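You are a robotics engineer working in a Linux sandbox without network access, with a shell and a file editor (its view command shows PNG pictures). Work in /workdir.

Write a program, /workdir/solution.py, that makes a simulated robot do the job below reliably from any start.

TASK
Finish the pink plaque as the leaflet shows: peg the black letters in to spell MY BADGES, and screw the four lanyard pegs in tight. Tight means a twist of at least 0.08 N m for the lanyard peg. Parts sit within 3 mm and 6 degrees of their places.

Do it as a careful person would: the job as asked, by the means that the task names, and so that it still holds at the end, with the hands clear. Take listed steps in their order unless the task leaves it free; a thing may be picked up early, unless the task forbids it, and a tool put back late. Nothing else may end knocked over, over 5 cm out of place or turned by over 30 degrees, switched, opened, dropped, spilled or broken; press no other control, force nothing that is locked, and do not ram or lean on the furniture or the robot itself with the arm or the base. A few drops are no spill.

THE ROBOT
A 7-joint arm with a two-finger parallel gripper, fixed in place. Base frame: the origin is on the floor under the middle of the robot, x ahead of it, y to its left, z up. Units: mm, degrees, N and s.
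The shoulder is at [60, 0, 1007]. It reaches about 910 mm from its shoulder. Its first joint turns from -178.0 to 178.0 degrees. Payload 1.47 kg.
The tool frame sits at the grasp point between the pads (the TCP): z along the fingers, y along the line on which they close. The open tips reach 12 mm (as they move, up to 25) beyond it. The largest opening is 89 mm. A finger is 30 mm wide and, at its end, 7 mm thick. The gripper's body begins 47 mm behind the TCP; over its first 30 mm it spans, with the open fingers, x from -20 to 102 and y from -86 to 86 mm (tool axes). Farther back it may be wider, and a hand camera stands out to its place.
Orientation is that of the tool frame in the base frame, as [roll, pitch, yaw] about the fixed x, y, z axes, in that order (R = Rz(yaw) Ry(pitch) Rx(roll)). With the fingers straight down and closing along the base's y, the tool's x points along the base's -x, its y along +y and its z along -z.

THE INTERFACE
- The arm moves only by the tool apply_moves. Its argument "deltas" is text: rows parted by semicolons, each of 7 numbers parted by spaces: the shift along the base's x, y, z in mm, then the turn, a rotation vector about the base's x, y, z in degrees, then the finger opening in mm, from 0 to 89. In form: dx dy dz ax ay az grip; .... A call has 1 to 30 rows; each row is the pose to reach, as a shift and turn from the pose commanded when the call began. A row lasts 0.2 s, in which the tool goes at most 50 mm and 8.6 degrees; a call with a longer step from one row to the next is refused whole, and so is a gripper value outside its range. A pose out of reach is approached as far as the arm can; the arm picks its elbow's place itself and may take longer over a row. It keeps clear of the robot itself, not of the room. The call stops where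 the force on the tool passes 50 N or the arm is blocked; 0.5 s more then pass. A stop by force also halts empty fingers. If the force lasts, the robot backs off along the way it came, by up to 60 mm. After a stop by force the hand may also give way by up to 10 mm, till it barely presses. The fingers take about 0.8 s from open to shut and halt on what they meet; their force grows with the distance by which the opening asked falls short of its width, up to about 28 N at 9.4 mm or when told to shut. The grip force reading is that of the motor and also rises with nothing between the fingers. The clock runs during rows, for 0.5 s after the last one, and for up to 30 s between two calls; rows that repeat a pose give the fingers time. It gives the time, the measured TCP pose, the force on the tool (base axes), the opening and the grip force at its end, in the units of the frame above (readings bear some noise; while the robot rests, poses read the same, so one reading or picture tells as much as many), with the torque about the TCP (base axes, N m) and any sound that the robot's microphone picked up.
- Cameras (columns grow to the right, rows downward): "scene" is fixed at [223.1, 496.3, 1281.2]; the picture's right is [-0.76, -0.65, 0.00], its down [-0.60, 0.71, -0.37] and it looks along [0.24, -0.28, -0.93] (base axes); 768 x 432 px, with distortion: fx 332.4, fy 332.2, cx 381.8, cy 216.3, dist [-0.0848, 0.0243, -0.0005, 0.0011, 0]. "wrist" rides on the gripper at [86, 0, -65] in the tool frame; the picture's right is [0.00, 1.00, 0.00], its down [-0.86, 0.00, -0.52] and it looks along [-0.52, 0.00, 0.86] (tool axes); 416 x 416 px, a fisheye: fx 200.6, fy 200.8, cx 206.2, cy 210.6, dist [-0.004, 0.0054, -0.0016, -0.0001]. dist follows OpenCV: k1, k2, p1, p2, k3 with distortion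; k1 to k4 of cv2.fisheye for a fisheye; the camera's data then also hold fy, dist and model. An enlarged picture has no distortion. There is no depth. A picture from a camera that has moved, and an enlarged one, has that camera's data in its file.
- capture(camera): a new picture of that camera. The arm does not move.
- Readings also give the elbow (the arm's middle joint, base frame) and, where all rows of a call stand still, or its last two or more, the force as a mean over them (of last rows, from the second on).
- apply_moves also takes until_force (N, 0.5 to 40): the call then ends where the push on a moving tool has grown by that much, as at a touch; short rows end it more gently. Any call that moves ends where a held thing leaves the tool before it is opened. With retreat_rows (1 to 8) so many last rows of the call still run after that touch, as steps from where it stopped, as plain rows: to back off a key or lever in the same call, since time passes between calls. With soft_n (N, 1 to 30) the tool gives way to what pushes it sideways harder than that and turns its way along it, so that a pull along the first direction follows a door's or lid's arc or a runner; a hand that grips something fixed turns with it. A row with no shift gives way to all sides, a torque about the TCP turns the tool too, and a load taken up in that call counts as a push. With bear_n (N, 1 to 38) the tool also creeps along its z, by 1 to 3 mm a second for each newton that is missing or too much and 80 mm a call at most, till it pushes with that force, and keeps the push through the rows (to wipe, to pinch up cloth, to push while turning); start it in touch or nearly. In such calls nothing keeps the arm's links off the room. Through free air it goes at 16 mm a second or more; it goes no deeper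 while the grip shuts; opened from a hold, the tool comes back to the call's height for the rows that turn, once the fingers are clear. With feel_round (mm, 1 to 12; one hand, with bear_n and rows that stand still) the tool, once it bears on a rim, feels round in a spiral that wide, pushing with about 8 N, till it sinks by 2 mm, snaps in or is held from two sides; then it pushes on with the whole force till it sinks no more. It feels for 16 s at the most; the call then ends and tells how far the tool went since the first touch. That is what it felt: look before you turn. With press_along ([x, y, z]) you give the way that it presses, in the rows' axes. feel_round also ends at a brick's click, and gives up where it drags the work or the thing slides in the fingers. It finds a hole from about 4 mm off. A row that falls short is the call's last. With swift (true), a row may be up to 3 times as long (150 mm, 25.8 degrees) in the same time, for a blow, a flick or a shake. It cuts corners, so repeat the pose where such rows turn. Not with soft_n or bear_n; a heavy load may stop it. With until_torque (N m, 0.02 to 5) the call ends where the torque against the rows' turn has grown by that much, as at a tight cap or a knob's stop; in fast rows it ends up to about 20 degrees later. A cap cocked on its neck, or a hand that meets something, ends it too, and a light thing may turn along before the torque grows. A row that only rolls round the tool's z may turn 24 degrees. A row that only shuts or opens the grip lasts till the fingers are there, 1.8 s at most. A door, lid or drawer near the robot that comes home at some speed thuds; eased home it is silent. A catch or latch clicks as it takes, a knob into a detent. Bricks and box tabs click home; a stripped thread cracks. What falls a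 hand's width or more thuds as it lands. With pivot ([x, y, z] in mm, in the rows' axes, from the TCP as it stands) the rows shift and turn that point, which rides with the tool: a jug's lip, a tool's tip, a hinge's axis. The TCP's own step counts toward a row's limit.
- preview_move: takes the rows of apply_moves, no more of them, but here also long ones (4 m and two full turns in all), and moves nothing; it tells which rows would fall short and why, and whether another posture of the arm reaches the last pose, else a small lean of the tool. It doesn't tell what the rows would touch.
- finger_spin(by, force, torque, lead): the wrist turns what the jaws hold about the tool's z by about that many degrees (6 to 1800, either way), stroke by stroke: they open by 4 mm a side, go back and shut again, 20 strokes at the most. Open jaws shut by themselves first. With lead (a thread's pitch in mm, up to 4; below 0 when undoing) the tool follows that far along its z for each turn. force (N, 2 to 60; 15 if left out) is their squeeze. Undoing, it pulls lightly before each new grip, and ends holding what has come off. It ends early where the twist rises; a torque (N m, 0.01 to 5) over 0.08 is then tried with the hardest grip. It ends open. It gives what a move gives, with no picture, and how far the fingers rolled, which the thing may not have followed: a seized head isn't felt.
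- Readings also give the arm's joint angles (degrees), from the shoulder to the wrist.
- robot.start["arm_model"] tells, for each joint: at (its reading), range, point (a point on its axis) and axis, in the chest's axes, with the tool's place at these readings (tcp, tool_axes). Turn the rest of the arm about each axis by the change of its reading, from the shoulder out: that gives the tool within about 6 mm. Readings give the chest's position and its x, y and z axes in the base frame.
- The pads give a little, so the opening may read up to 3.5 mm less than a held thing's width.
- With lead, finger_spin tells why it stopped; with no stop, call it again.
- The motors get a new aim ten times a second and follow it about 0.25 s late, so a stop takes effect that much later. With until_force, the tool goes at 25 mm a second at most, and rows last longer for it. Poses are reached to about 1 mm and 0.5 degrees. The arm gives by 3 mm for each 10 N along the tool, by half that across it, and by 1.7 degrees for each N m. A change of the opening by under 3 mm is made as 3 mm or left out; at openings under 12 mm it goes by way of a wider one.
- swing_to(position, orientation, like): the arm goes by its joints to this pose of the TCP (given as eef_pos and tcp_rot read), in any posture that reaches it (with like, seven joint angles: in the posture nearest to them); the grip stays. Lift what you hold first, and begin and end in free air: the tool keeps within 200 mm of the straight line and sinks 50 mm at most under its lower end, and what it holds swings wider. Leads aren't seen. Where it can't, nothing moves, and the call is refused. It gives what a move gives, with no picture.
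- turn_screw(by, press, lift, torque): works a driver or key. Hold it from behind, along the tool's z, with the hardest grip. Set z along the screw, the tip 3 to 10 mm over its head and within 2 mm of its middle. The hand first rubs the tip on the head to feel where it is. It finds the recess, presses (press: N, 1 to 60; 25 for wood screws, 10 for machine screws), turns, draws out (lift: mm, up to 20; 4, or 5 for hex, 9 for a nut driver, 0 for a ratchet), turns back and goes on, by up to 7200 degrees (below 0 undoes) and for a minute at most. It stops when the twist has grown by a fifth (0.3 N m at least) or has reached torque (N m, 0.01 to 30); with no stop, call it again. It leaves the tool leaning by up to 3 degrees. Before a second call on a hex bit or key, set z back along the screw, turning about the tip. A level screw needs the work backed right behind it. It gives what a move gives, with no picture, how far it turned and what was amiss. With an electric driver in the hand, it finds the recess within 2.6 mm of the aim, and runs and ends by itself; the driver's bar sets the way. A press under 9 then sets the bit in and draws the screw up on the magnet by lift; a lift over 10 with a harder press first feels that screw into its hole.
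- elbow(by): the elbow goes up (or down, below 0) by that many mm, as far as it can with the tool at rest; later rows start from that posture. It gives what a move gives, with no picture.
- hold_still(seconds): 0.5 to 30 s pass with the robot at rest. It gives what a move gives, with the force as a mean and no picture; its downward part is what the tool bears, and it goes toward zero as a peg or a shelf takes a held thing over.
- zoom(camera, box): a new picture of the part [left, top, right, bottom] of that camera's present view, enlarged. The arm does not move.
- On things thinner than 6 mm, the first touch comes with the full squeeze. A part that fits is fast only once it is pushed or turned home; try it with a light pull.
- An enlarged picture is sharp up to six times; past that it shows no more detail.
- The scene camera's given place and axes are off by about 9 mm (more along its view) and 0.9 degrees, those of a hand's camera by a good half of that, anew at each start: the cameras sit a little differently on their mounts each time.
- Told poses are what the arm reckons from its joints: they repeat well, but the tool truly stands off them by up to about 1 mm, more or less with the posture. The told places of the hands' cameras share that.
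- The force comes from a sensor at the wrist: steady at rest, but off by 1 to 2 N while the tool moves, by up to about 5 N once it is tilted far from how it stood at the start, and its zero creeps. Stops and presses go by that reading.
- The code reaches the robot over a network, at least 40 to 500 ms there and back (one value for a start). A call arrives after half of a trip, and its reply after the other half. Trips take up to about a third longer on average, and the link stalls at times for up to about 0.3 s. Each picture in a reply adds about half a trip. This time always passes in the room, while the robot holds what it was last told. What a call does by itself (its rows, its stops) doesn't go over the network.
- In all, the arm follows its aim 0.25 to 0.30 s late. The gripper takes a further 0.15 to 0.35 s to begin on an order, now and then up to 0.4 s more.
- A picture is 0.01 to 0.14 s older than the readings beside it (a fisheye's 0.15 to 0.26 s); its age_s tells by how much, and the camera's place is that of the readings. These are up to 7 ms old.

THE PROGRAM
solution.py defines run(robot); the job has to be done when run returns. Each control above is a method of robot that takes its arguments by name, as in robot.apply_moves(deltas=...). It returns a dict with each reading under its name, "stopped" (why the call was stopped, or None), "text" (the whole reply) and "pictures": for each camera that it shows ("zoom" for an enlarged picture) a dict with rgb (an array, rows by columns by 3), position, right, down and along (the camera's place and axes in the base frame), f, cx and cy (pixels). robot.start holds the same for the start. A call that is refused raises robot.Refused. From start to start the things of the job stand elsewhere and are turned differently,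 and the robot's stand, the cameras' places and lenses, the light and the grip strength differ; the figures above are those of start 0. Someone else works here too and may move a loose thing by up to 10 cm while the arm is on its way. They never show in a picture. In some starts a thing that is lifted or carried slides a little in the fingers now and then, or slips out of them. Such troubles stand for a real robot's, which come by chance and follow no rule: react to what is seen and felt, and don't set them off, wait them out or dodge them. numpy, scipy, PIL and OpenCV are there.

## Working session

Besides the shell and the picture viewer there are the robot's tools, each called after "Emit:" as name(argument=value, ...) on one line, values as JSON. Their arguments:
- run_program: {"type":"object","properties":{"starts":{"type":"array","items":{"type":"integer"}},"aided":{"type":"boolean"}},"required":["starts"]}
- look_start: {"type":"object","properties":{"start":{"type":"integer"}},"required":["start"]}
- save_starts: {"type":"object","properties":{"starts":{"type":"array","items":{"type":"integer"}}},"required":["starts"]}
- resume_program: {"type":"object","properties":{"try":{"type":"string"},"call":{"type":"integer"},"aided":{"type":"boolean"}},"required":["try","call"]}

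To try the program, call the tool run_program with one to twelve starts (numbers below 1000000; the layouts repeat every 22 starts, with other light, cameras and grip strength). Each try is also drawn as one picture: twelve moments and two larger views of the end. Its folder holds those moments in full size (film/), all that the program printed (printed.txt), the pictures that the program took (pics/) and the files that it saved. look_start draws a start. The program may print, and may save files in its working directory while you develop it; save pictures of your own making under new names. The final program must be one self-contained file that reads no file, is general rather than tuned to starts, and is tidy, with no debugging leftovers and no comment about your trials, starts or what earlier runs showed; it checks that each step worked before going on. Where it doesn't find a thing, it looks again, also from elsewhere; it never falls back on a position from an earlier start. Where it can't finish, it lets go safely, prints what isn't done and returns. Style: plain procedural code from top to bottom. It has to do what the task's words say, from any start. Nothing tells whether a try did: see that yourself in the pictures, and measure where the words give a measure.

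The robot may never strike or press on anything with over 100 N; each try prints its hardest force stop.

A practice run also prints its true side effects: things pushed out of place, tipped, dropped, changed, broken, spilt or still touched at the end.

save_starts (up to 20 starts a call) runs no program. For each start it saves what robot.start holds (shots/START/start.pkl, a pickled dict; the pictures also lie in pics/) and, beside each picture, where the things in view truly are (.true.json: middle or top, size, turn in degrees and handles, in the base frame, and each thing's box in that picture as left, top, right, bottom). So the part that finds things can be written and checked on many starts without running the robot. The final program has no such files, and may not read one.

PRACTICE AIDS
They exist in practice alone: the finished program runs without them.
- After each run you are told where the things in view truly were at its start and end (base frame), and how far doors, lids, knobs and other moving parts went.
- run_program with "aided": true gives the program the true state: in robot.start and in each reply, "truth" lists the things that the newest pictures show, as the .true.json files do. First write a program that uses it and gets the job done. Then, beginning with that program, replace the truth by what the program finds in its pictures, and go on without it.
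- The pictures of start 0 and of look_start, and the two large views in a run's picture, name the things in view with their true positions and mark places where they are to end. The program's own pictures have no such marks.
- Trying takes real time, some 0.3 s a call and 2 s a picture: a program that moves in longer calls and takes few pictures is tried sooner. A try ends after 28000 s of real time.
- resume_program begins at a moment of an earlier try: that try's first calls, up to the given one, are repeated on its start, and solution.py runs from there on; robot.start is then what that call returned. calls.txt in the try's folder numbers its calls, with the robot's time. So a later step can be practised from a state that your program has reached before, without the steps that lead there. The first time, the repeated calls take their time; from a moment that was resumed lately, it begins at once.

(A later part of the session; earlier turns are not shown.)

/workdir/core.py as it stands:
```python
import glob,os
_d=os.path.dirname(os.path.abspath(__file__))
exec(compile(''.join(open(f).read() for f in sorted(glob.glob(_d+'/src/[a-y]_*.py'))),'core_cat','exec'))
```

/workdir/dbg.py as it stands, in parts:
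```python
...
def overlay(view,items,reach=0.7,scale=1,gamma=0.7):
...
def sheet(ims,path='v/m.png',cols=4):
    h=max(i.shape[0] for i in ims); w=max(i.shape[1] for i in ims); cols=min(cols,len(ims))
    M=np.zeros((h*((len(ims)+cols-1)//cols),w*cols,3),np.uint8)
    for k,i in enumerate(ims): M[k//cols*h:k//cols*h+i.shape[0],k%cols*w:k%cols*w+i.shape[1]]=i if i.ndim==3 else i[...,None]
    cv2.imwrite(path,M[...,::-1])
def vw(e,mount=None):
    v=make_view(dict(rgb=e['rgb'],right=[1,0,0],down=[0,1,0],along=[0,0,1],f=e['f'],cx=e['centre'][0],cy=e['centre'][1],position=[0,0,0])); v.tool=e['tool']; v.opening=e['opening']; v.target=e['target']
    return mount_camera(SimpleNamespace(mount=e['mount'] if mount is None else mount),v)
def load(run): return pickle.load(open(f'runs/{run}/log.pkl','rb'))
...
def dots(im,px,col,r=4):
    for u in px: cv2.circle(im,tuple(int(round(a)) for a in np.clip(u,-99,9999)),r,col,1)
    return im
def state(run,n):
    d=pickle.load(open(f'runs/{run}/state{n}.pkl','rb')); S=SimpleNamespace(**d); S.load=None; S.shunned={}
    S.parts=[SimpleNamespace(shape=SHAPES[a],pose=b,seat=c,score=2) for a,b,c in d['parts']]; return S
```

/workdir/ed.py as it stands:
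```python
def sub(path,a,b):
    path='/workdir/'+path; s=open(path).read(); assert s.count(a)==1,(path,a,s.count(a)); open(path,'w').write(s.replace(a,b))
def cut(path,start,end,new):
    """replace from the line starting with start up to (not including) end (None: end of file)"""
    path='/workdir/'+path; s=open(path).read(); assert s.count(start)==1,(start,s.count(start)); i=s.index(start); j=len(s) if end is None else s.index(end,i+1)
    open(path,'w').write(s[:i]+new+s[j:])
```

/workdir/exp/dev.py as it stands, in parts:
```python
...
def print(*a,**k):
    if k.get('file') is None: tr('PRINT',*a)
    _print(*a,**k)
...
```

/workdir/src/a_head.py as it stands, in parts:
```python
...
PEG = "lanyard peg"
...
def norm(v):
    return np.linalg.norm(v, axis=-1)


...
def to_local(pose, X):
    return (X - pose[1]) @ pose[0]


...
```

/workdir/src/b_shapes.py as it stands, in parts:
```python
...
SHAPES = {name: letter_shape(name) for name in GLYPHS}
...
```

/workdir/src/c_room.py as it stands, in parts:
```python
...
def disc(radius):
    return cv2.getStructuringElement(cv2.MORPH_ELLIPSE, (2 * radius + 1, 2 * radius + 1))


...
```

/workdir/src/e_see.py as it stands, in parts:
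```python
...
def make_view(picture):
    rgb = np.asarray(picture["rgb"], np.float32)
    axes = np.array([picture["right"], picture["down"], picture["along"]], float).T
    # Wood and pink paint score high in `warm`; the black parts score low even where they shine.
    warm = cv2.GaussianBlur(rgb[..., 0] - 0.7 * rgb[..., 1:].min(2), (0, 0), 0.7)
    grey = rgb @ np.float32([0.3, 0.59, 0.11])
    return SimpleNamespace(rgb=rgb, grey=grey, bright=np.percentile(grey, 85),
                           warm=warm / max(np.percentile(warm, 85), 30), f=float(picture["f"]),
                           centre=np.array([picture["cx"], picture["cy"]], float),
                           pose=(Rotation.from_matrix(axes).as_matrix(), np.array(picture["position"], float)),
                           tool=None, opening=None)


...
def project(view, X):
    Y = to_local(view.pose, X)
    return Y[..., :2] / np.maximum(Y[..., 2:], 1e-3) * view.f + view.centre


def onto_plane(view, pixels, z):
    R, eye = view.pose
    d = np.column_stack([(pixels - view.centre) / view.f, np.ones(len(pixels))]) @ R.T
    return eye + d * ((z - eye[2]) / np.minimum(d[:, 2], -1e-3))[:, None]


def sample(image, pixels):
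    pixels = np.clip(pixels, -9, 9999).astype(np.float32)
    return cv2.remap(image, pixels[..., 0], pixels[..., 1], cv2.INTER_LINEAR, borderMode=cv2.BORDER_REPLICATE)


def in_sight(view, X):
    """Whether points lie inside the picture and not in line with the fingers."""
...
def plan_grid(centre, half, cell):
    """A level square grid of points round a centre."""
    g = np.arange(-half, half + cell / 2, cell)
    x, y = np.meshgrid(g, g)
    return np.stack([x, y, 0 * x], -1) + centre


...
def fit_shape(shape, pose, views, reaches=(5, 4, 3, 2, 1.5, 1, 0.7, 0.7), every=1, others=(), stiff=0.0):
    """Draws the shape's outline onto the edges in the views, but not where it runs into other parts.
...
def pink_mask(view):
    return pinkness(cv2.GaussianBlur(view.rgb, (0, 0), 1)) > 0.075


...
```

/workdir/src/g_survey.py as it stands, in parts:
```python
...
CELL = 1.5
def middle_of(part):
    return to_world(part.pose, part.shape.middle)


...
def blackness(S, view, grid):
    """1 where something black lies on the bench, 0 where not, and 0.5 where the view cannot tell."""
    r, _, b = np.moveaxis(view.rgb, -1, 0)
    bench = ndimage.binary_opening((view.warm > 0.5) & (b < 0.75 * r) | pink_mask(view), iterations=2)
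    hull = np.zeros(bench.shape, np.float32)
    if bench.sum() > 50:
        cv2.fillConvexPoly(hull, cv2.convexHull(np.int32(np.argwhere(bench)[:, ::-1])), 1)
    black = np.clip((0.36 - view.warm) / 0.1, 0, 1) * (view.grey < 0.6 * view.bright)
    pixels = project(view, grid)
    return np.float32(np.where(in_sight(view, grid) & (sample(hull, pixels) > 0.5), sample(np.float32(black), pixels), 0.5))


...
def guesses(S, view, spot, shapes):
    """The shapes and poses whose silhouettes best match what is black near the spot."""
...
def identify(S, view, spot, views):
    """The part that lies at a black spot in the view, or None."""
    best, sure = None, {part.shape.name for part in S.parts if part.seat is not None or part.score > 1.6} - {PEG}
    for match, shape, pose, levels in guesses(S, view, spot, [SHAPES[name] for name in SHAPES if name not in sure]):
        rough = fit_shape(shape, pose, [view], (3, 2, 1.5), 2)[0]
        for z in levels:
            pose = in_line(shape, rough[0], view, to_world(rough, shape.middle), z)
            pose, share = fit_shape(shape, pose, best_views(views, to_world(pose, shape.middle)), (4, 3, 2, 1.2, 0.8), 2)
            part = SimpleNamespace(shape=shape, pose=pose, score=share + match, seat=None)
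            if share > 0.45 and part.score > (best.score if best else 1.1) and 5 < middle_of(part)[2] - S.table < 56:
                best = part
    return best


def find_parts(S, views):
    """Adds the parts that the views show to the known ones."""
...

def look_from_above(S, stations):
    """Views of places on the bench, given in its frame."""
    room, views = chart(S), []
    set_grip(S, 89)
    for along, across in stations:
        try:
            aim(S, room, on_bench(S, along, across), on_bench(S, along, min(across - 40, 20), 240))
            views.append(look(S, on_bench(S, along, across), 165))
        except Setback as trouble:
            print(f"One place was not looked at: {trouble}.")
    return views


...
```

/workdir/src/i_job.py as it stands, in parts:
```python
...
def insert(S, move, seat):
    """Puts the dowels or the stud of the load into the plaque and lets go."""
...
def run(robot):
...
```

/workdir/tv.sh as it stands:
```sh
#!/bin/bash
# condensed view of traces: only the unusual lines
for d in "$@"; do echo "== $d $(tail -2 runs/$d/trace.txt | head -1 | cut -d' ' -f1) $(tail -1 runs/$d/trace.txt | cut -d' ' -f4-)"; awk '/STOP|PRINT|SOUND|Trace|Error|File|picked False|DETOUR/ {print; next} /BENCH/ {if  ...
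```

```bash
cd /workdir && ./tv.sh 017_start{11,18,15,19,14,7,2,9,12,16,17,20}
```

```text
== 017_start11 [1935s real 2664
[1124s #117 c485] MOVE lanyard peg DETOUR at [765.0, 139.0, 752.0] tilt 82.0 cost 1.2 w 25.9 theta -90.0 pitch 90.0 roll 0.0 q [12.0, 60.0, 0.0, 60.0, -3.0, 53.0, 21
[1376s #128 c560] MOVE lanyard peg DETOUR at [606.0, 127.0, 751.0] tilt 83.0 cost 105.5 w 25.0 theta -90.0 pitch 82.0 roll 0.0 q [12.0, 30.0, 0.0, 109.0, 1.0, 40.0, 
[1395s #130 c568] PRINT Setback in seat_part: the grip missed.
[1396s #130 c569]   stopped: stopped in row 3: the held thing left the tool; the commanded pose is now the measured one
[1396s #130 c569]   SOUND stopped in row 3: the held thing left the tool; the commanded pose is now the measured one
[1396s #130 c569]   STOP in free_hand short by [-1.8, 0.9, -13.7] F [-0.1, 0.3, 1.0]
[1413s #134 c578] SURVEY 4 A*B*D*E*G*M*S*Y*ll*l*l*  [521.5, 517.1, 759.3]
[1422s #135 c583] MOVE lanyard peg DETOUR at [608.0, 126.0, 752.0] tilt 82.0 cost 105.5 w 25.0 theta 90.0 pitch -82.0 roll 0.0 q [12.0, 30.0, 0.0, 108.0, 0.0, 41.0, 
[1444s #137 c592] PRINT Setback in seat_part: the grip missed.
[1446s #137 c593]   stopped: stopped in row 3: the held thing left the tool; the commanded pose is now the measured one
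[1446s #137 c593]   SOUND stopped in row 3: the held thing left the tool; the commanded pose is now the measured one
[1446s #137 c593]   STOP in free_hand short by [-1.7, -0.3, -13.2] F [-0.2, 0.4, 0.4]
[1464s #141 c603] SURVEY 4 A*B*D*E*G*M*S*Y*ll*l*l*  [521.8, 517.1, 759.3]
[1474s #142 c608] MOVE lanyard peg DETOUR at [605.0, 132.0, 752.0] tilt 82.0 cost 106.5 w 25.0 theta 90.0 pitch -82.0 roll 0.0 q [13.0, 30.0, 0.0, 108.0, -0.0, 42.0,
[1495s #144 c616] PRINT Setback in seat_part: the grip missed.
[1496s #144 c617]   stopped: stopped in row 3: the held thing left the tool; the commanded pose is now the measured one
[1496s #144 c617]   SOUND stopped in row 3: the held thing left the tool; the commanded pose is now the measured one
[1496s #144 c617]   STOP in free_hand short by [-2.5, 0.5, -5.7] F [0.0, 0.3, 0.4]
[1576s #158 c664] SURVEY 14 A*B*D*E*G*M*S*Y*ll*l*l*  [521.9, 517.2, 759.3]
[1576s #158 c664] BENCH A*B*D*E*G*M*S*Y*ll*l*l* 
[1595s #159 c672] MOVE lanyard peg DETOUR at [610.0, 129.0, 752.0] tilt 82.0 cost 106.5 w 25.0 theta -90.0 pitch 82.0 roll 0.0 q [13.0, 30.0, 0.0, 108.0, 0.0, 41.0, 
[1618s #161 c680] PRINT Setback in seat_part: the grip missed.
[1619s #161 c681]   stopped: stopped in row 3: the held thing left the tool; the commanded pose is now the measured one
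[1619s #161 c681]   SOUND stopped in row 3: the held thing left the tool; the commanded pose is now the measured one
[1619s #161 c681]   STOP in free_hand short by [-2.4, 0.9, -15.0] F [-0.4, 0.2, 0.9]
[1638s #165 c690] SURVEY 4 A*B*D*E*G*M*S*Y*ll*l*l*  [521.9, 517.4, 759.3]
[1645s #166 c694] MOVE lanyard peg DETOUR at [611.0, 128.0, 751.0] tilt 82.0 cost 107.5 w 25.0 theta -90.0 pitch 82.0 roll 0.0 q [13.0, 31.0, 0.0, 107.0, 0.0, 42.0, 
[1682s #168 c712] PRINT Setback in seat_part: it slipped out of the fingers.
[1683s #168 c713]   stopped: stopped in row 3: the held thing left the tool; the commanded pose is now the measured one
[1683s #168 c713]   SOUND stopped in row 3: the held thing left the tool; the commanded pose is now the measured one
[1683s #168 c713]   STOP in free_hand short by [-0.7, -4.1, -11.3] F [-0.7, 0.2, 0.4]
[1700s #172 c723] SURVEY 4 A*B*D*E*G*M*S*Y*ll*l*l*  [521.7, 517.4, 759.3]
== 017_start18 [1921s real 2677
[97s #22 c69] BENCH ABDEGMSYlll 
[575s #96 c350] SURVEY 4 A*B*D*E*G*M*S*Y*lll  [403.2, 387.8, 758.6]
[969s #113 c459] MOVE lanyard peg DETOUR at [721.0, 201.0, 756.0] tilt 95.0 cost 1.6 w 25.9 theta -90.0 pitch 95.0 roll 0.0 q [17.0, 61.0, 0.0, 56.0, 0.0, 63.0, -20.
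[1265s #138 c581] SURVEY 14 A*B*D*E*G*M*S*Y*l*l*l*  [402.6, 386.8, 758.7]
[1265s #138 c581] BENCH A*B*D*E*G*M*S*Y*l*l*l* 
[1265s #138 c581] PRINT Setback in seat_part: it was not found.
[1284s #142 c590] SURVEY 4 A*B*D*E*G*M*S*Y*l*l*l*  [402.5, 386.8, 758.7]
[1357s #157 c643] SURVEY 14 A*B*D*E*G*M*S*Y*l*l*l*  [402.4, 386.7, 758.7]
[1357s #157 c643] BENCH A*B*D*E*G*M*S*Y*l*l*l* 
[1357s #157 c643] PRINT Setback in seat_part: it was not found.
[1375s #161 c652] SURVEY 4 A*B*D*E*G*M*S*Y*l*l*l*  [402.4, 386.7, 758.7]
[1456s #176 c706] SURVEY 14 A*B*D*E*G*M*S*Y*l*l*l*  [402.3, 386.9, 758.7]
[1456s #176 c706] BENCH A*B*D*E*G*M*S*Y*l*l*l* 
[1456s #176 c706] PRINT Setback in seat_part: it was not found.
[1525s #190 c749] SURVEY 14 A*B*D*E*G*M*S*Y*l*l*l*  [402.5, 387.0, 758.7]
[1525s #190 c749] BENCH A*B*D*E*G*M*S*Y*l*l*l* 
[1604s #205 c802] SURVEY 14 A*B*D*E*G*M*S*Y*l*l*l*  [402.4, 386.8, 758.7]
[1604s #205 c802] BENCH A*B*D*E*G*M*S*Y*l*l*l* 
[1604s #205 c802] PRINT Setback in seat_part: it was not found.
[1623s #209 c811] SURVEY 4 A*B*D*E*G*M*S*Y*l*l*l*  [402.4, 386.8, 758.7]
[1703s #224 c863] SURVEY 14 A*B*D*E*G*M*S*Y*ll*l*l*  [402.4, 386.8, 758.7]
[1703s #224 c863] BENCH A*B*D*E*G*M*S*Y*ll*l*l* 
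== 017_start15 [1437s real 2170
[252s #41 c134] PRINT Setback in seat_part: it is not where it was.
[270s #45 c145] SURVEY 4 ABDEGM*SY*llll  [554.5, 459.0, 759.4]
[972s #114 c425] MOVE lanyard peg DETOUR at [654.0, 41.0, 752.0] tilt 82.0 cost 4.7 w 50.0 theta -0.0 pitch 0.0 roll 82.0 q [4.0, 37.0, 0.0, 99.0, -0.0, 44.0, -32.0]
[1192s #125 c492] MOVE lanyard peg DETOUR at [726.0, 74.0, 752.0] tilt 83.0 cost 4.7 w 50.0 theta -180.0 pitch 0.0 roll -82.0 q [6.0, 55.0, 0.0, 68.0, 0.0, 57.0, -11
== 017_start19 [1503s real 2198
[468s #73 c242] PRINT Setback in seat_part: it is not where it was.
[488s #77 c253] SURVEY 4 A*B*D*EG*M*SY*llll  [397.9, 449.3, 758.6]
[569s #88 c293]   picked False w 88.7 of 51.4
[582s #89 c300] MOVE S DETOUR at [87.0, 457.0, 754.0] tilt 0.0 cost 0.8 w 35.1 theta -170.0 pitch -8.0 roll 0.0 q [86.0, 19.0, 0.0, 127.0, 7.0, 41.0, 32.0]
== 017_start14 [1470s real 2257
[548s #87 c332] MOVE S DETOUR at [215.0, 811.0, 753.0] tilt 1.0 cost 4.2 w 35.9 theta -175.0 pitch -32.0 roll 0.0 q [81.0, 68.0, 0.0, 53.0, -23.0, 31.0, -143.0]
[1231s #126 c552] MOVE lanyard peg DETOUR at [562.0, 243.0, 751.0] tilt 82.0 cost 4.8 w 50.0 theta -170.0 pitch 0.0 roll -82.0 q [26.0, 40.0, 0.0, 93.0, -2.0, 57.0, 
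== 017_start7 [1574s real 2300
[1288s #116 c461] MOVE lanyard peg DETOUR at [771.0, 73.0, 751.0] tilt 83.0 cost 1.2 w 25.9 theta -90.0 pitch 90.0 roll 0.0 q [6.0, 60.0, 0.0, 59.0, -3.0, 54.0, 24.0
[1352s #123 c492] SURVEY 4 A*B*D*E*G*M*S*Y*ll*l*l*  [555.5, 322.3, 757.9]
== 017_start2 [1725s real 2799
== 017_start9 [1310s real 2070
[733s #101 c355]   picked False w 88.8 of 25.9
== 017_start12 [1394s real 2085
[916s #107 c403] MOVE lanyard peg DETOUR at [715.0, 81.0, 764.0] tilt 80.0 cost 0.9 w 25.9 theta 90.0 pitch -75.0 roll 0.0 q [7.0, 44.0, 0.0, 86.0, -0.0, 45.0, 4.0]
[1146s #118 c480] MOVE lanyard peg DETOUR at [658.0, 11.0, 752.0] tilt 83.0 cost 5.7 w 50.0 theta 56.0 pitch -57.0 roll 76.0 q [1.0, 38.0, 0.0, 97.0, -2.0, 44.0, -13
== 017_start16 [1393s real 2098
[912s #107 c402] MOVE lanyard peg DETOUR at [631.0, 17.0, 752.0] tilt 82.0 cost 3.1 w 50.0 theta -135.0 pitch 45.0 roll -90.0 q [0.0, 41.0, 0.0, 92.0, 4.0, 55.0, -68
[1143s #118 c473] MOVE lanyard peg DETOUR at [718.0, 61.0, 752.0] tilt 83.0 cost 3.5 w 50.0 theta -135.0 pitch 45.0 roll -90.0 q [7.0, 59.0, 0.0, 58.0, -4.0, 68.0, -
== 017_start17 [1359s real 2134
[1127s #119 c487] MOVE lanyard peg DETOUR at [804.0, 123.0, 751.0] tilt 81.0 cost 2.1 w 25.9 theta -90.0 pitch 100.0 roll 0.0 q [11.0, 62.0, 0.0, 59.0, -11.0, 42.0, 
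== 017_start20 [1426s real 2265
[248s #37 c138]   STOP in pick_up short by [0.4, 0.7, 2.2] F [0.5, -0.5, 1.7]
[1179s #119 c494] MOVE lanyard peg DETOUR at [749.0, -59.0, 751.0] tilt 82.0 cost 5.0 w 50.0 theta 56.0 pitch -57.0 roll 76.0 q [-5.0, 56.0, 0.0, 66.0, -1.0, 57.0, -
```

```bash
cd /workdir && grep -n "MOVE lan\|BENCH" runs/017_start18/trace.txt | cut -c1-150; cat dbg.py; sed -n '/1700s/,$p' runs/017_start11/trace.txt | cut -c1-170 | head -12
```

```text
3:[97s #22 c69] BENCH ABDEGMSYlll ['strip', 'block'] True
115:[580s #97 c353] MOVE lanyard peg final at [493.0, -42.0, 752.0] tilt 83.0 cost 3.1 w 25.9 theta 90.0 pitch -40.0 roll 0.0 q [13.0, 27.0, 0.0, 121.
129:[769s #105 c405] MOVE lanyard peg final at [696.0, 107.0, 751.0] tilt 83.0 cost 5.8 w 25.9 theta -90.0 pitch 75.0 roll 0.0 q [12.0, 55.0, 0.0, 66.
143:[969s #113 c459] MOVE lanyard peg DETOUR at [721.0, 201.0, 756.0] tilt 95.0 cost 1.6 w 25.9 theta -90.0 pitch 95.0 roll 0.0 q [17.0, 61.0, 0.0, 56
148:[1016s #116 c485] MOVE lanyard peg final at [147.0, 428.0, 768.0] tilt 82.0 cost 3.0 w 25.9 theta 90.0 pitch -35.0 roll 0.0 q [57.0, 24.0, 0.0, 12
183:[1265s #138 c581] BENCH A*B*D*E*G*M*S*Y*l*l*l* ['strip', 'block'] True
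188:[1357s #157 c643] BENCH A*B*D*E*G*M*S*Y*l*l*l* ['strip', 'block'] True
193:[1456s #176 c706] BENCH A*B*D*E*G*M*S*Y*l*l*l* ['strip', 'block'] True
196:[1525s #190 c749] BENCH A*B*D*E*G*M*S*Y*l*l*l* ['strip', 'block'] True
199:[1604s #205 c802] BENCH A*B*D*E*G*M*S*Y*l*l*l* ['strip', 'block'] True
204:[1703s #224 c863] BENCH A*B*D*E*G*M*S*Y*ll*l*l* ['strip', 'block'] True
205:[1703s #224 c863] MOVE lanyard peg final at [575.0, -35.0, 750.0] tilt 85.0 cost 5.5 w 25.9 theta -90.0 pitch 75.0 roll 0.0 q [-2.0, 33.0, 0.0, 10
from core import *
import pickle,json,glob,time
def overlay(view,items,reach=0.7,scale=1,gamma=0.7):
    im=np.ascontiguousarray((255*(view.rgb/255)**gamma).astype(np.uint8)); im=cv2.resize(im,None,fx=scale,fy=scale,interpolation=cv2.INTER_CUBIC)
    for shape,pose in items:
        X,out=outline(shape,to_local(pose,view.pose[1]))
        if len(X)==0: continue
        W=to_world(pose,X); seen=in_sight(view,W)&in_sight(view,to_world(pose,X+reach*out))
        off,found=edge_offsets(view,W,out@pose[0].T,reach); tol=0.15+0.5*norm(pose[1]-view.pose[1])/view.f
        for u,s,f,o in zip(project(view,W),seen,found,off):
            col=(0,0,255) if not s else (255,0,0) if not f else (0,255,0) if abs(o)<tol else (255,255,0)
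            cv2.circle(im,tuple(int(round((a+.5)*scale-.5)) for a in np.clip(u,-99,9999)),1 if scale>1 else 0,col,-1)
    return im
def sheet(ims,path='v/m.png',cols=4):
    h=max(i.shape[0] for i in ims); w=max(i.shape[1] for i in ims); cols=min(cols,len(ims))
    M=np.zeros((h*((len(ims)+cols-1)//cols),w*cols,3),np.uint8)
    for k,i in enumerate(ims): M[k//cols*h:k//cols*h+i.shape[0],k%cols*w:k%cols*w+i.shape[1]]=i if i.ndim==3 else i[...,None]
    cv2.imwrite(path,M[...,::-1])
def vw(e,mount=None):
    v=make_view(dict(rgb=e['rgb'],right=[1,0,0],down=[0,1,0],along=[0,0,1],f=e['f'],cx=e['centre'][0],cy=e['centre'][1],position=[0,0,0])); v.tool=e['tool']; v.opening=e['opening']; v.target=e['target']
    return mount_camera(SimpleNamespace(mount=e['mount'] if mount is None else mount),v)
def load(run): return pickle.load(open(f'runs/{run}/log.pkl','rb'))
def true_start(k): return json.load(open(f'shots/{k%22}/pics/000_scene.true.json'))['things']
def dots(im,px,col,r=4):
    for u in px: cv2.circle(im,tuple(int(round(a)) for a in np.clip(u,-99,9999)),r,col,1)
    return im
def state(run,n):
    d=pickle.load(open(f'runs/{run}/state{n}.pkl','rb')); S=SimpleNamespace(**d); S.load=None; S.shunned={}
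    S.parts=[SimpleNamespace(shape=SHAPES[a],pose=b,seat=c,score=2) for a,b,c in d['parts']]; return S
[1700s #172 c723] SURVEY 4 A*B*D*E*G*M*S*Y*ll*l*l* ['strip', 'block'] True [521.7, 517.4, 759.3]
[1711s #173 c728]    plaque [0.36, 0.15, 0.0] 0.0  1 0 doubt 3
[1711s #173 c728] MOVE lanyard peg final at [317.0, 474.0, 768.0] tilt 83.0 cost 3.1 w 25.9 theta 90.0 pitch -40.0 roll 0.0 q [75.0, 54.0, 0.0, 70.0, -27.0, 90.0, 146.0]
[1724s #174 c734]    fit l 0.98 d [-0.1, -0.2, -0.9] ang 0.7
[1728s #175 c735]    fit l 0.97 d [-0.1, 0.2, 1.0] ang 0.0
[1738s #175 c740]   picked True w 25.6 of 25.9
[1749s #176 c747]    fit l 0.72 d [-0.0, 0.1, 0.2] ang 0.5
[1749s #176 c747]    fit l 0.72 d [-0.0, 0.1, 0.2] ang 0.5
[1749s #176 c747]    fit l 0.72 d [1.7, -3.4, 4.8] ang 0.5
[1749s #176 c747]    fit l 0.6 d [0.3, -0.8, 0.1] ang 4.2
[1749s #176 c747]    fit l 0.65 d [2.0, -4.2, 4.7] ang 4.5
[1749s #176 c747]    fit l 0.57 d [-0.1, 0.2, -0.1] ang 2.9
```

View /workdir/runs/017_start18/film.png

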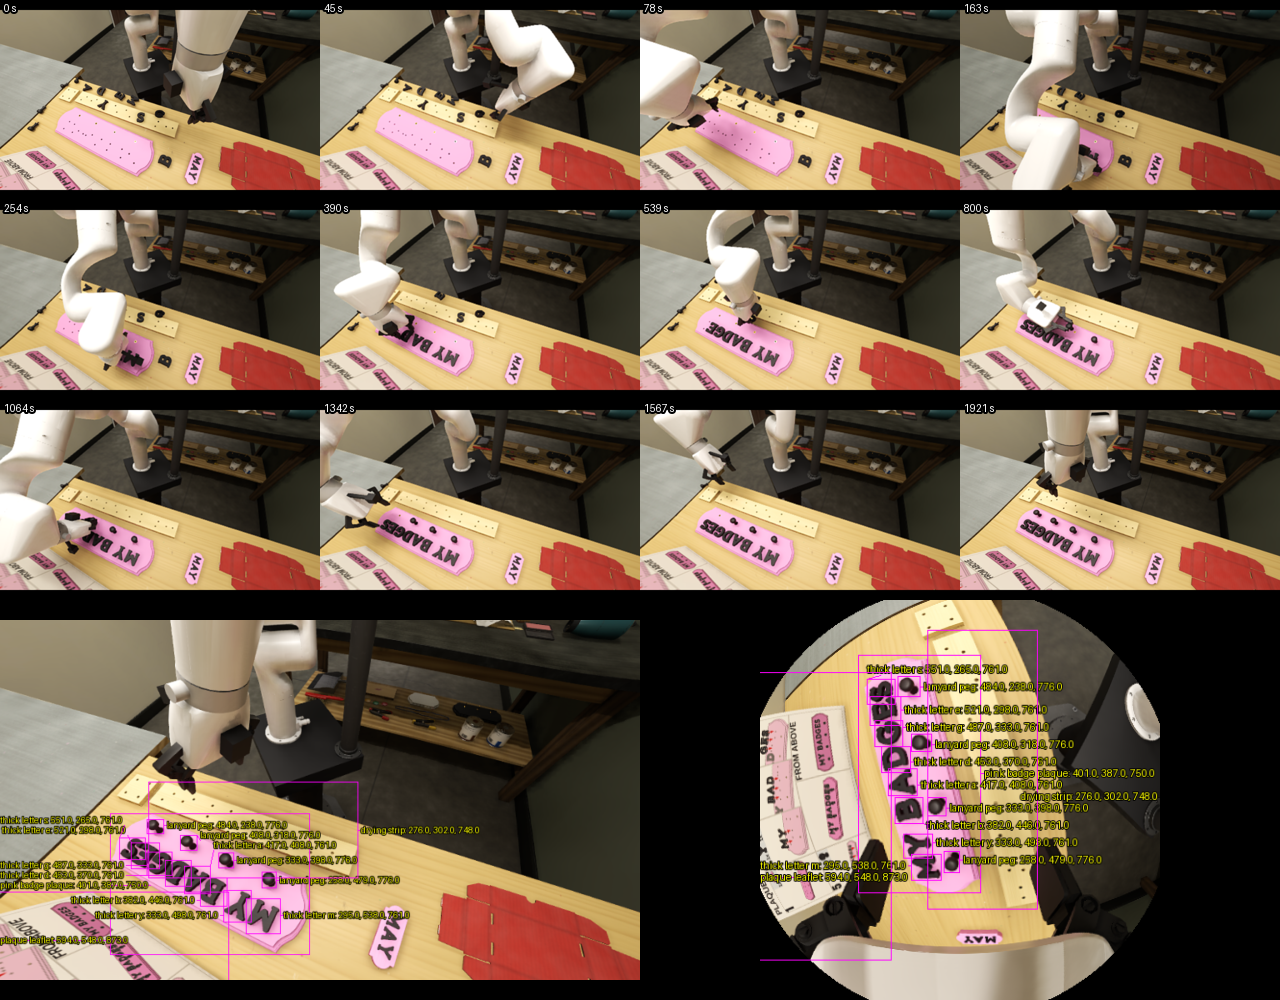

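```bash
cd /workdir && export OMP_NUM_THREADS=1 OPENBLAS_NUM_THREADS=1 && cat core.py && cat > /tmp/a.py <<'EOF'
import sys; sys.path.insert(0,'/workdir')
from dbg import *
LOG,_=load('017_start18'); P=np.array([575,-35,751.])
S=state('017_start18',1); print('bench coords',to_local(S.bench,P))
ims=[]
for i,e in enumerate(LOG):
    if e['tag']!='look_from_above': continue
    v=vw(e)
    if in_sight(v,P[None])[0]:
        u=project(v,P[None])[0]; print(i,np.round(u),np.round(v.pose[1]),np.round(to_local(S.bench,v.target)),v.rgb.shape, round(v.f))
        im=overlay(v,[]); dots(im,[u],(0,255,0),22); cv2.putText(im,str(i),(5,20),0,0.7,(255,255,255),2); ims.append(cv2.resize(im,(416,416)))
sheet(ims[:12],cols=4)
EOF
python3 /tmp/a.py
```

```text
import glob,os
_d=os.path.dirname(os.path.abspath(__file__))
exec(compile(''.join(open(f).read() for f in sorted(glob.glob(_d+'/src/[a-y]_*.py'))),'core_cat','exec'))
bench coords [ 425.52211188 -164.31487003   11.20771607]
13 [ 83. 252.] [469.   9. 979.] [ 320. -175.    0.] (416, 416, 3) 266
14 [271. 269.] [ 579. -109.  979.] [ 480. -175.    0.] (416, 416, 3) 266
129 [131. 265.] [497. -21. 979.] [ 360. -175.    0.] (416, 416, 3) 265
130 [317. 258.] [ 606. -138.  979.] [ 520. -175.    0.] (416, 416, 3) 266
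148 [212. 267.] [521. -54. 978.] [ 400. -175.    0.] (416, 416, 3) 278
149 [118.  76.] [ 628. -171.  979.] [ 560. -175.    0.] (416, 416, 3) 270
168 [178. 273.] [524. -50. 980.] [ 400. -175.    0.] (416, 416, 3) 265
181 [199. 314.] [494. -25. 978.] [ 360. -175.    0.] (416, 416, 3) 279
182 [183. 111.] [ 603. -141.  978.] [ 520. -175.    0.] (416, 416, 3) 271
196 [208. 400.] [438.  32. 978.] [ 280. -175.    0.] (416, 416, 3) 276
197 [212. 214.] [548. -84. 978.] [ 440. -175.    0.] (416, 416, 3) 272
198 [ 15. 380.] [746.  -5. 978.] [520.  25.   0.] (416, 416, 3) 262
215 [183. 356.] [467.   4. 978.] [ 320. -175.    0.] (416, 416, 3) 278
216 [200. 164.] [ 575. -114.  978.] [ 480. -175.    0.] (416, 416, 3) 271
217 [  8. 350.] [720.  26. 977.] [480.  25.   0.] (416, 416, 3) 264
```

View /workdir/v/m.png

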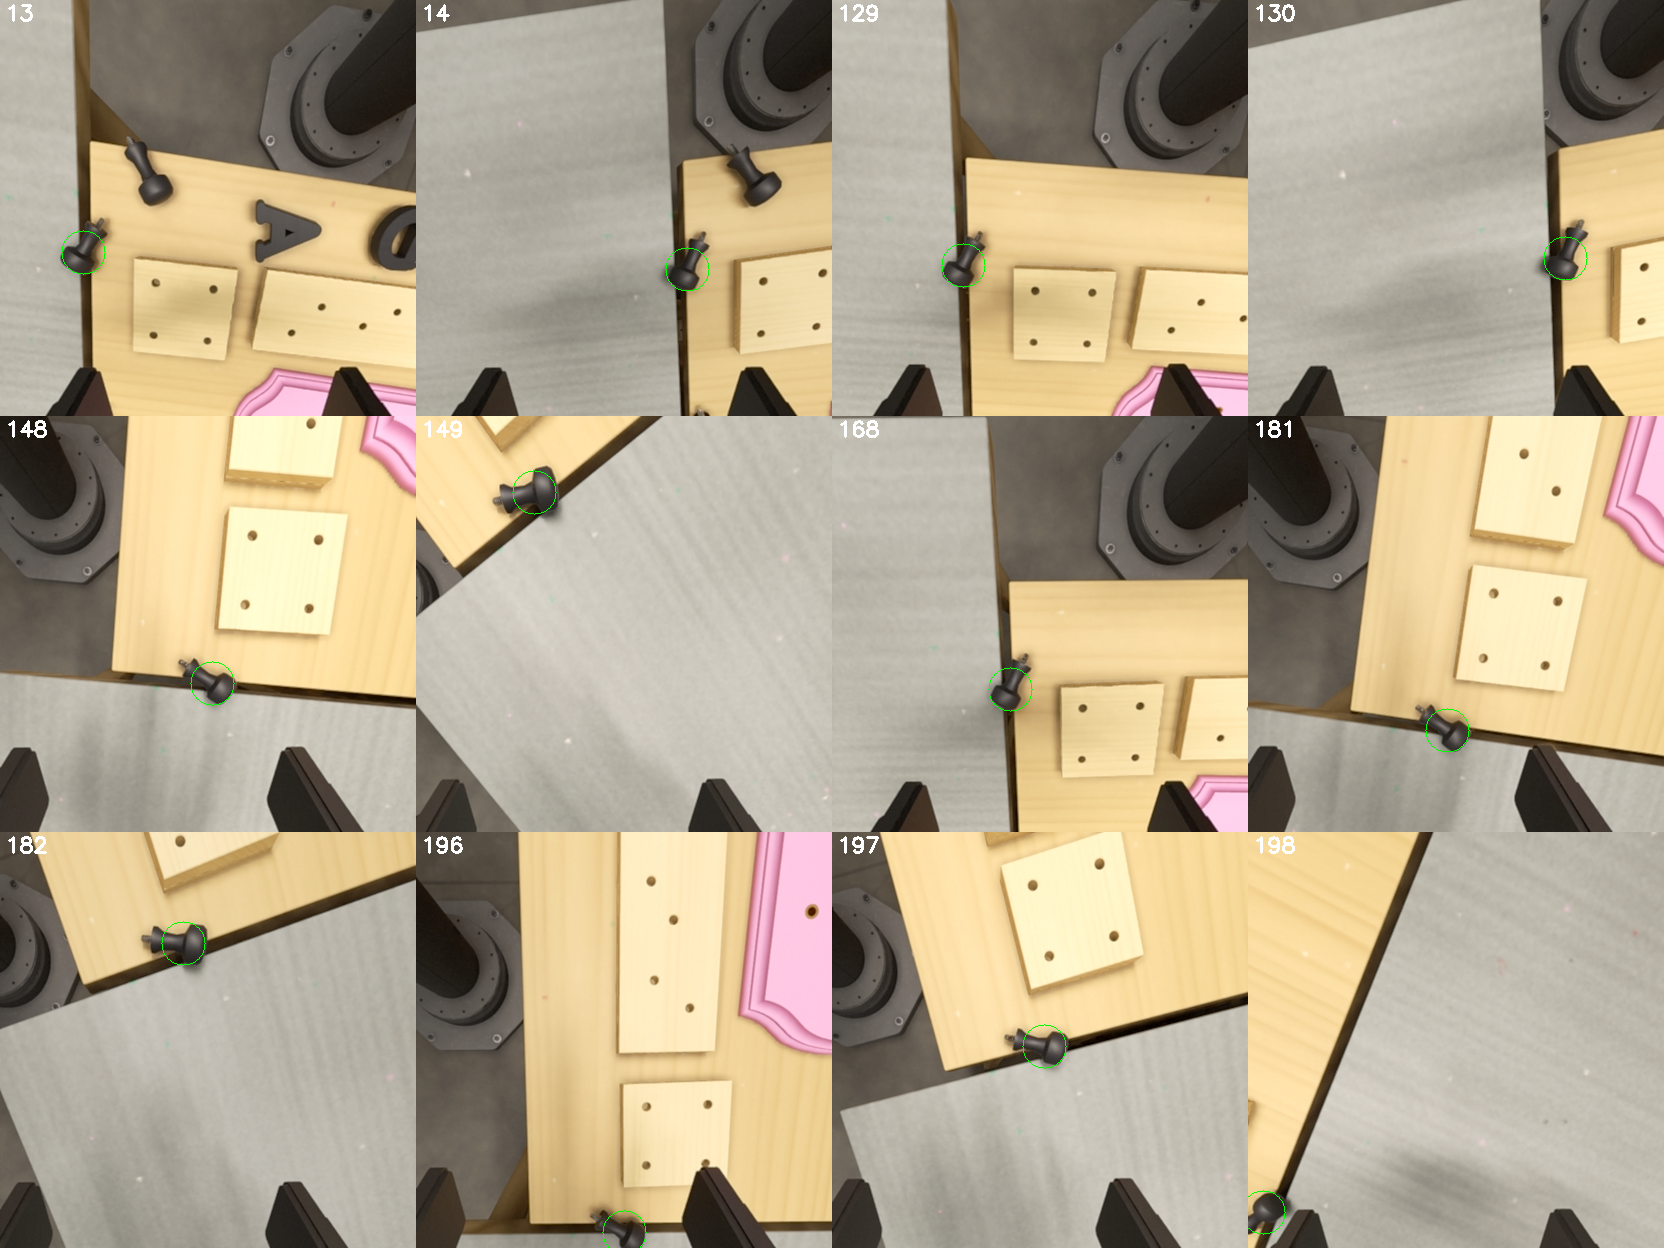

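```bash
cd /workdir && export OMP_NUM_THREADS=1 OPENBLAS_NUM_THREADS=1 && cat > t7.py <<'EOF'
"""first survey of logged runs, offline"""
from dbg import *
import sys
from multiprocessing import Pool
def one(run):
    LOG,_=load(run); S=state(run,1); k=int(run.split('start')[1])
    es=[e for e in LOG[:30] if e['tag'] in('look_from_above','survey')][:14]
    views=[vw(e) for e in es]; old=S.parts; S.parts=[]; t=time.time(); find_parts(S,views); t=time.time()-t
    out=[]
    for p in S.parts:
        d=min([norm(middle_of(p)-middle_of(q)) for q in old if q.shape is p.shape]+[999])
        if d>2 or p.score<1.4: out.append(f"{p.shape.name[0]} {np.round(middle_of(p))} d{d:.0f} s{p.score:.2f}")
    return f"{run} {''.join(sorted(p.shape.name[0] for p in S.parts))} {t:.0f}s {out}"
if __name__=='__main__':
    with Pool(2) as P:
        for r in P.imap(one,sys.argv[1:]): print(r,flush=True)
EOF
cat > /tmp/e.py <<'EOF'
import sys; sys.path.insert(0,'/workdir')
from ed import *
sub('src/g_survey.py','''    bench = ndimage.binary_opening((view.warm > 0.5) & (b < 0.75 * r) | pink_mask(view), iterations=2)
    hull = np.zeros(bench.shape, np.float32)
    if bench.sum() > 50:
        cv2.fillConvexPoly(hull, cv2.convexHull(np.int32(np.argwhere(bench)[:, ::-1])), 1)
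    black = np.clip((0.36 - view.warm) / 0.1, 0, 1) * (view.grey < 0.6 * view.bright)
    pixels = project(view, grid)
    return np.float32(np.where(in_sight(view, grid) & (sample(hull, pixels) > 0.5), sample(np.float32(black), pixels), 0.5))
''','''    wood = ndimage.binary_opening((view.warm > 0.5) & (b < 0.75 * r) | pink_mask(view), iterations=2)
    light = ndimage.binary_opening(view.grey > 0.6 * view.bright, iterations=4)
    # The bench is what the wood spans, and any other light top with the gaps in it.
    bench = cv2.morphologyEx(np.uint8(light), cv2.MORPH_CLOSE, disc(25))
    if wood.sum() > 50:
        cv2.fillConvexPoly(bench, cv2.convexHull(np.int32(np.argwhere(wood)[:, ::-1])), 1)
    black, pixels = np.float32(np.clip((0.36 - view.warm) / 0.1, 0, 1) * (view.grey < 0.6 * view.bright)), project(view, grid)
    return np.float32(np.where(in_sight(view, grid) & (sample(bench, pixels) > 0), sample(black, pixels), 0.5))
''')
EOF
python3 /tmp/e.py; timeout 550 python3 t7.py 017_start{18,11,15,19,14,7,2,9,12,16,17,20}
```

```text
017_start18 ABDEGMSYllll 37s ['l [575. -35. 751.] d82 s1.11']
017_start11 ABDEGMSYllll 36s []
017_start15 ABDEGMSYllll 40s []
017_start19 ABDEGMSYllll 44s ['l [547.  15. 750.] d0 s1.31']
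017_start14 ABDEGMSYllll 45s []
017_start7 ABDEGMSYllll 37s []
017_start2 ABDEGMSYllll 32s ['B [241. 577. 750.] d0 s1.38']
017_start9 ABDEGMSYllll 43s []
017_start12 ABDEGMSYllll 34s []
017_start16 ABDEGMSYllll 35s []
017_start17 ABDEGMSYllll 34s []
017_start20 ABDEGMSYllll 53s ['B [315. 528. 750.] d0 s1.27', 'D [471.  44. 751.] d0 s1.28', 'l [749. -59. 751.] d0 s1.35']
```

```bash
cd /workdir && export OMP_NUM_THREADS=1 OPENBLAS_NUM_THREADS=1 && cat > /tmp/a.py <<'EOF'
import sys; sys.path.insert(0,'/workdir')
from dbg import *
LOG,_=load('017_start18'); P=np.array([575,-35,751.])
S=state('017_start18',7); 
import os
print(os.listdir('runs/017_start18'))
pose=[f for f in LOG[226]['fits']+LOG[227]['fits']][-1][1]
print(pose[1],[ (i,e['tag'],[round(f[2],2) for f in e['fits']]) for i,e in enumerate(LOG) if 223<i<230])
ims=[]
S=state('017_start18',1)
for i in (13,14,129,149,168,197):
    v=vw(LOG[i]); spot=onto_plane(v,project(v,P[None]),S.table+16)[0]
    g=guesses(S,v,spot,[SHAPES[PEG]])
    print(i,[round(x[0],2) for x in g],'share',round(fit_shape(SHAPES[PEG],pose,[v],(1,0.8))[1],2),'bright',v.bright)
    im=overlay(v,[(SHAPES[PEG],pose)],0.8,scale=4); u=(project(v,P[None])[0]*4).astype(int); im=np.pad(im,((200,200),(200,200),(0,0)))
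    ims.append(im[u[1]:u[1]+400,u[0]:u[0]+400]); ims.append(cv2.resize(np.uint8(255*blackness(S,v,plan_grid(spot,60,CELL))),(400,400),interpolation=0))
sheet(ims,cols=4)
EOF
python3 /tmp/a.py
```

```text
['state1.pkl', 'film', 'calls.txt', 'state3.pkl', 'state10.pkl', 'solution.py', 'state9.pkl', 'trace.txt', 'state6.pkl', 'state4.pkl', 'state8.pkl', 'state5.pkl', 'printed.txt', 'state2.pkl', 'state12.pkl', 'pics', 'watchdog.txt', 'log.pkl', 'state7.pkl', 'state11.pkl', 'film.png']
[484.04340548 238.4443406  798.40912549] [(224, 'inspect', [np.float64(0.87)]), (225, 'inspect', [np.float64(0.81)]), (226, 'measure_load', [np.float64(1.0)]), (227, 'insert', []), (228, 'measure_load', [np.float64(0.93)]), (229, 'screw_in', [np.float64(0.99)])]
13 [0.63, 0.62, 0.59, 0.57, 0.56, 0.51] share 0.0 bright 199.29999
14 [0.53, 0.52, 0.51, 0.5, 0.48, 0.46] share 0.0 bright 168.47
129 [0.62, 0.61, 0.6, 0.57, 0.55, 0.54] share 0.0 bright 202.0
149 [0.49, 0.49, 0.49, 0.48, 0.45] share 0.0 bright 186.67
168 [0.53, 0.51, 0.51, 0.49, 0.48, 0.48] share 0.0 bright 201.89
197 [0.65, 0.57, 0.56, 0.53, 0.52, 0.51] share 0.0 bright 217.77998
```

View /workdir/v/m.png

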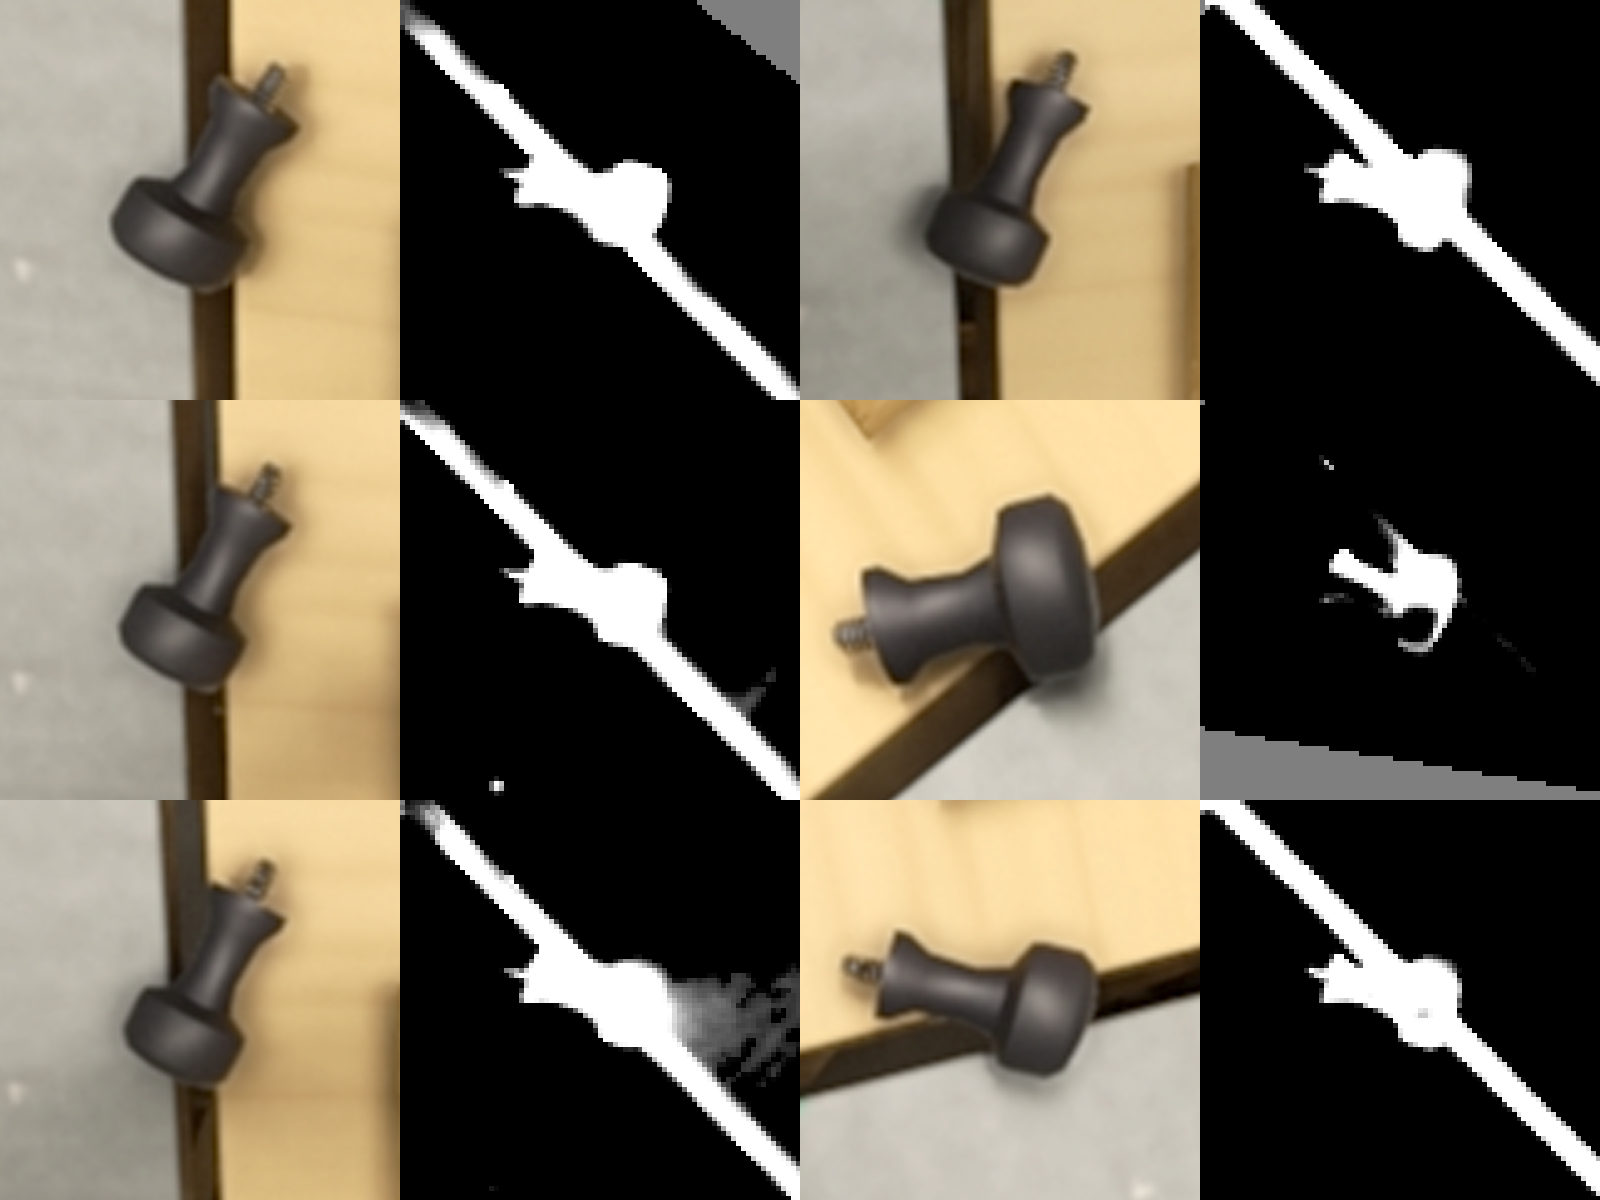

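```bash
cd /workdir && export OMP_NUM_THREADS=1 OPENBLAS_NUM_THREADS=1 && cat > /tmp/e.py <<'EOF'
import sys; sys.path.insert(0,'/workdir')
from ed import *
sub('src/e_see.py','''    return SimpleNamespace(rgb=rgb, grey=grey, bright=np.percentile(grey, 85),
                           warm=warm / max(np.percentile(warm, 85), 30), f=float(picture["f"]),
                           centre=np.array([picture["cx"], picture["cy"]], float),
''','''    bright = np.percentile(grey, 85)
    return SimpleNamespace(rgb=rgb, grey=grey, bright=bright, warm=warm / max(np.percentile(warm, 85), bright / 2, 30),
                           f=float(picture["f"]), centre=np.array([picture["cx"], picture["cy"]], float),
''')
sub('src/g_survey.py','(best.score if best else 1.1)','(best.score if best else 0.9)')
EOF
python3 /tmp/e.py; timeout 570 python3 t7.py 017_start{18,11,15,19,14,7,2,9,12,16,17,20} 014_start{0,1,4,5,8,10,13} 013_start{3,6,21}
```

```text
017_start18 ABDEGMSYllll 33s ['l [575. -35. 751.] d82 s1.10']
017_start11 ABDEGMSYllll 34s []
017_start15 ABDEGMSYllll 40s []
017_start19 ABDEGMSYllll 43s ['l [547.  15. 750.] d0 s1.31']
017_start14 ABDEGMSYllll 46s []
017_start7 ABDEGMSYllll 37s []
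017_start2 ABDEGMSYllll 33s ['B [241. 577. 750.] d0 s1.38']
017_start9 ABDEGMSYllll 43s []
017_start12 ABDEGMSYllll 34s []
017_start16 ABDEGMSYllll 35s []
017_start17 ABDEGMSYllll 36s []
017_start20 ABDEGMSYllll 49s ['B [315. 528. 750.] d0 s1.27', 'D [471.  44. 751.] d0 s1.28']
014_start0 ABDEGMSYllll 42s []
014_start1 ABDEGMSYllll 29s []
014_start4 ABDEGMSYllll 40s []
014_start5 ABDEGMSYllll 52s []
014_start8 ABDEGMSYllll 26s []
014_start10 ABDEGMSYllll 31s []
014_start13 ABDEGMSYllll 35s ['l [635. -37. 751.] d0 s1.29']
013_start3 ABDEGMSYllll 37s []
013_start6 ABDEGMSYllll 28s []
013_start21 ABDEGMSYllll 42s ['l [636. 148. 752.] d0 s1.38']
```

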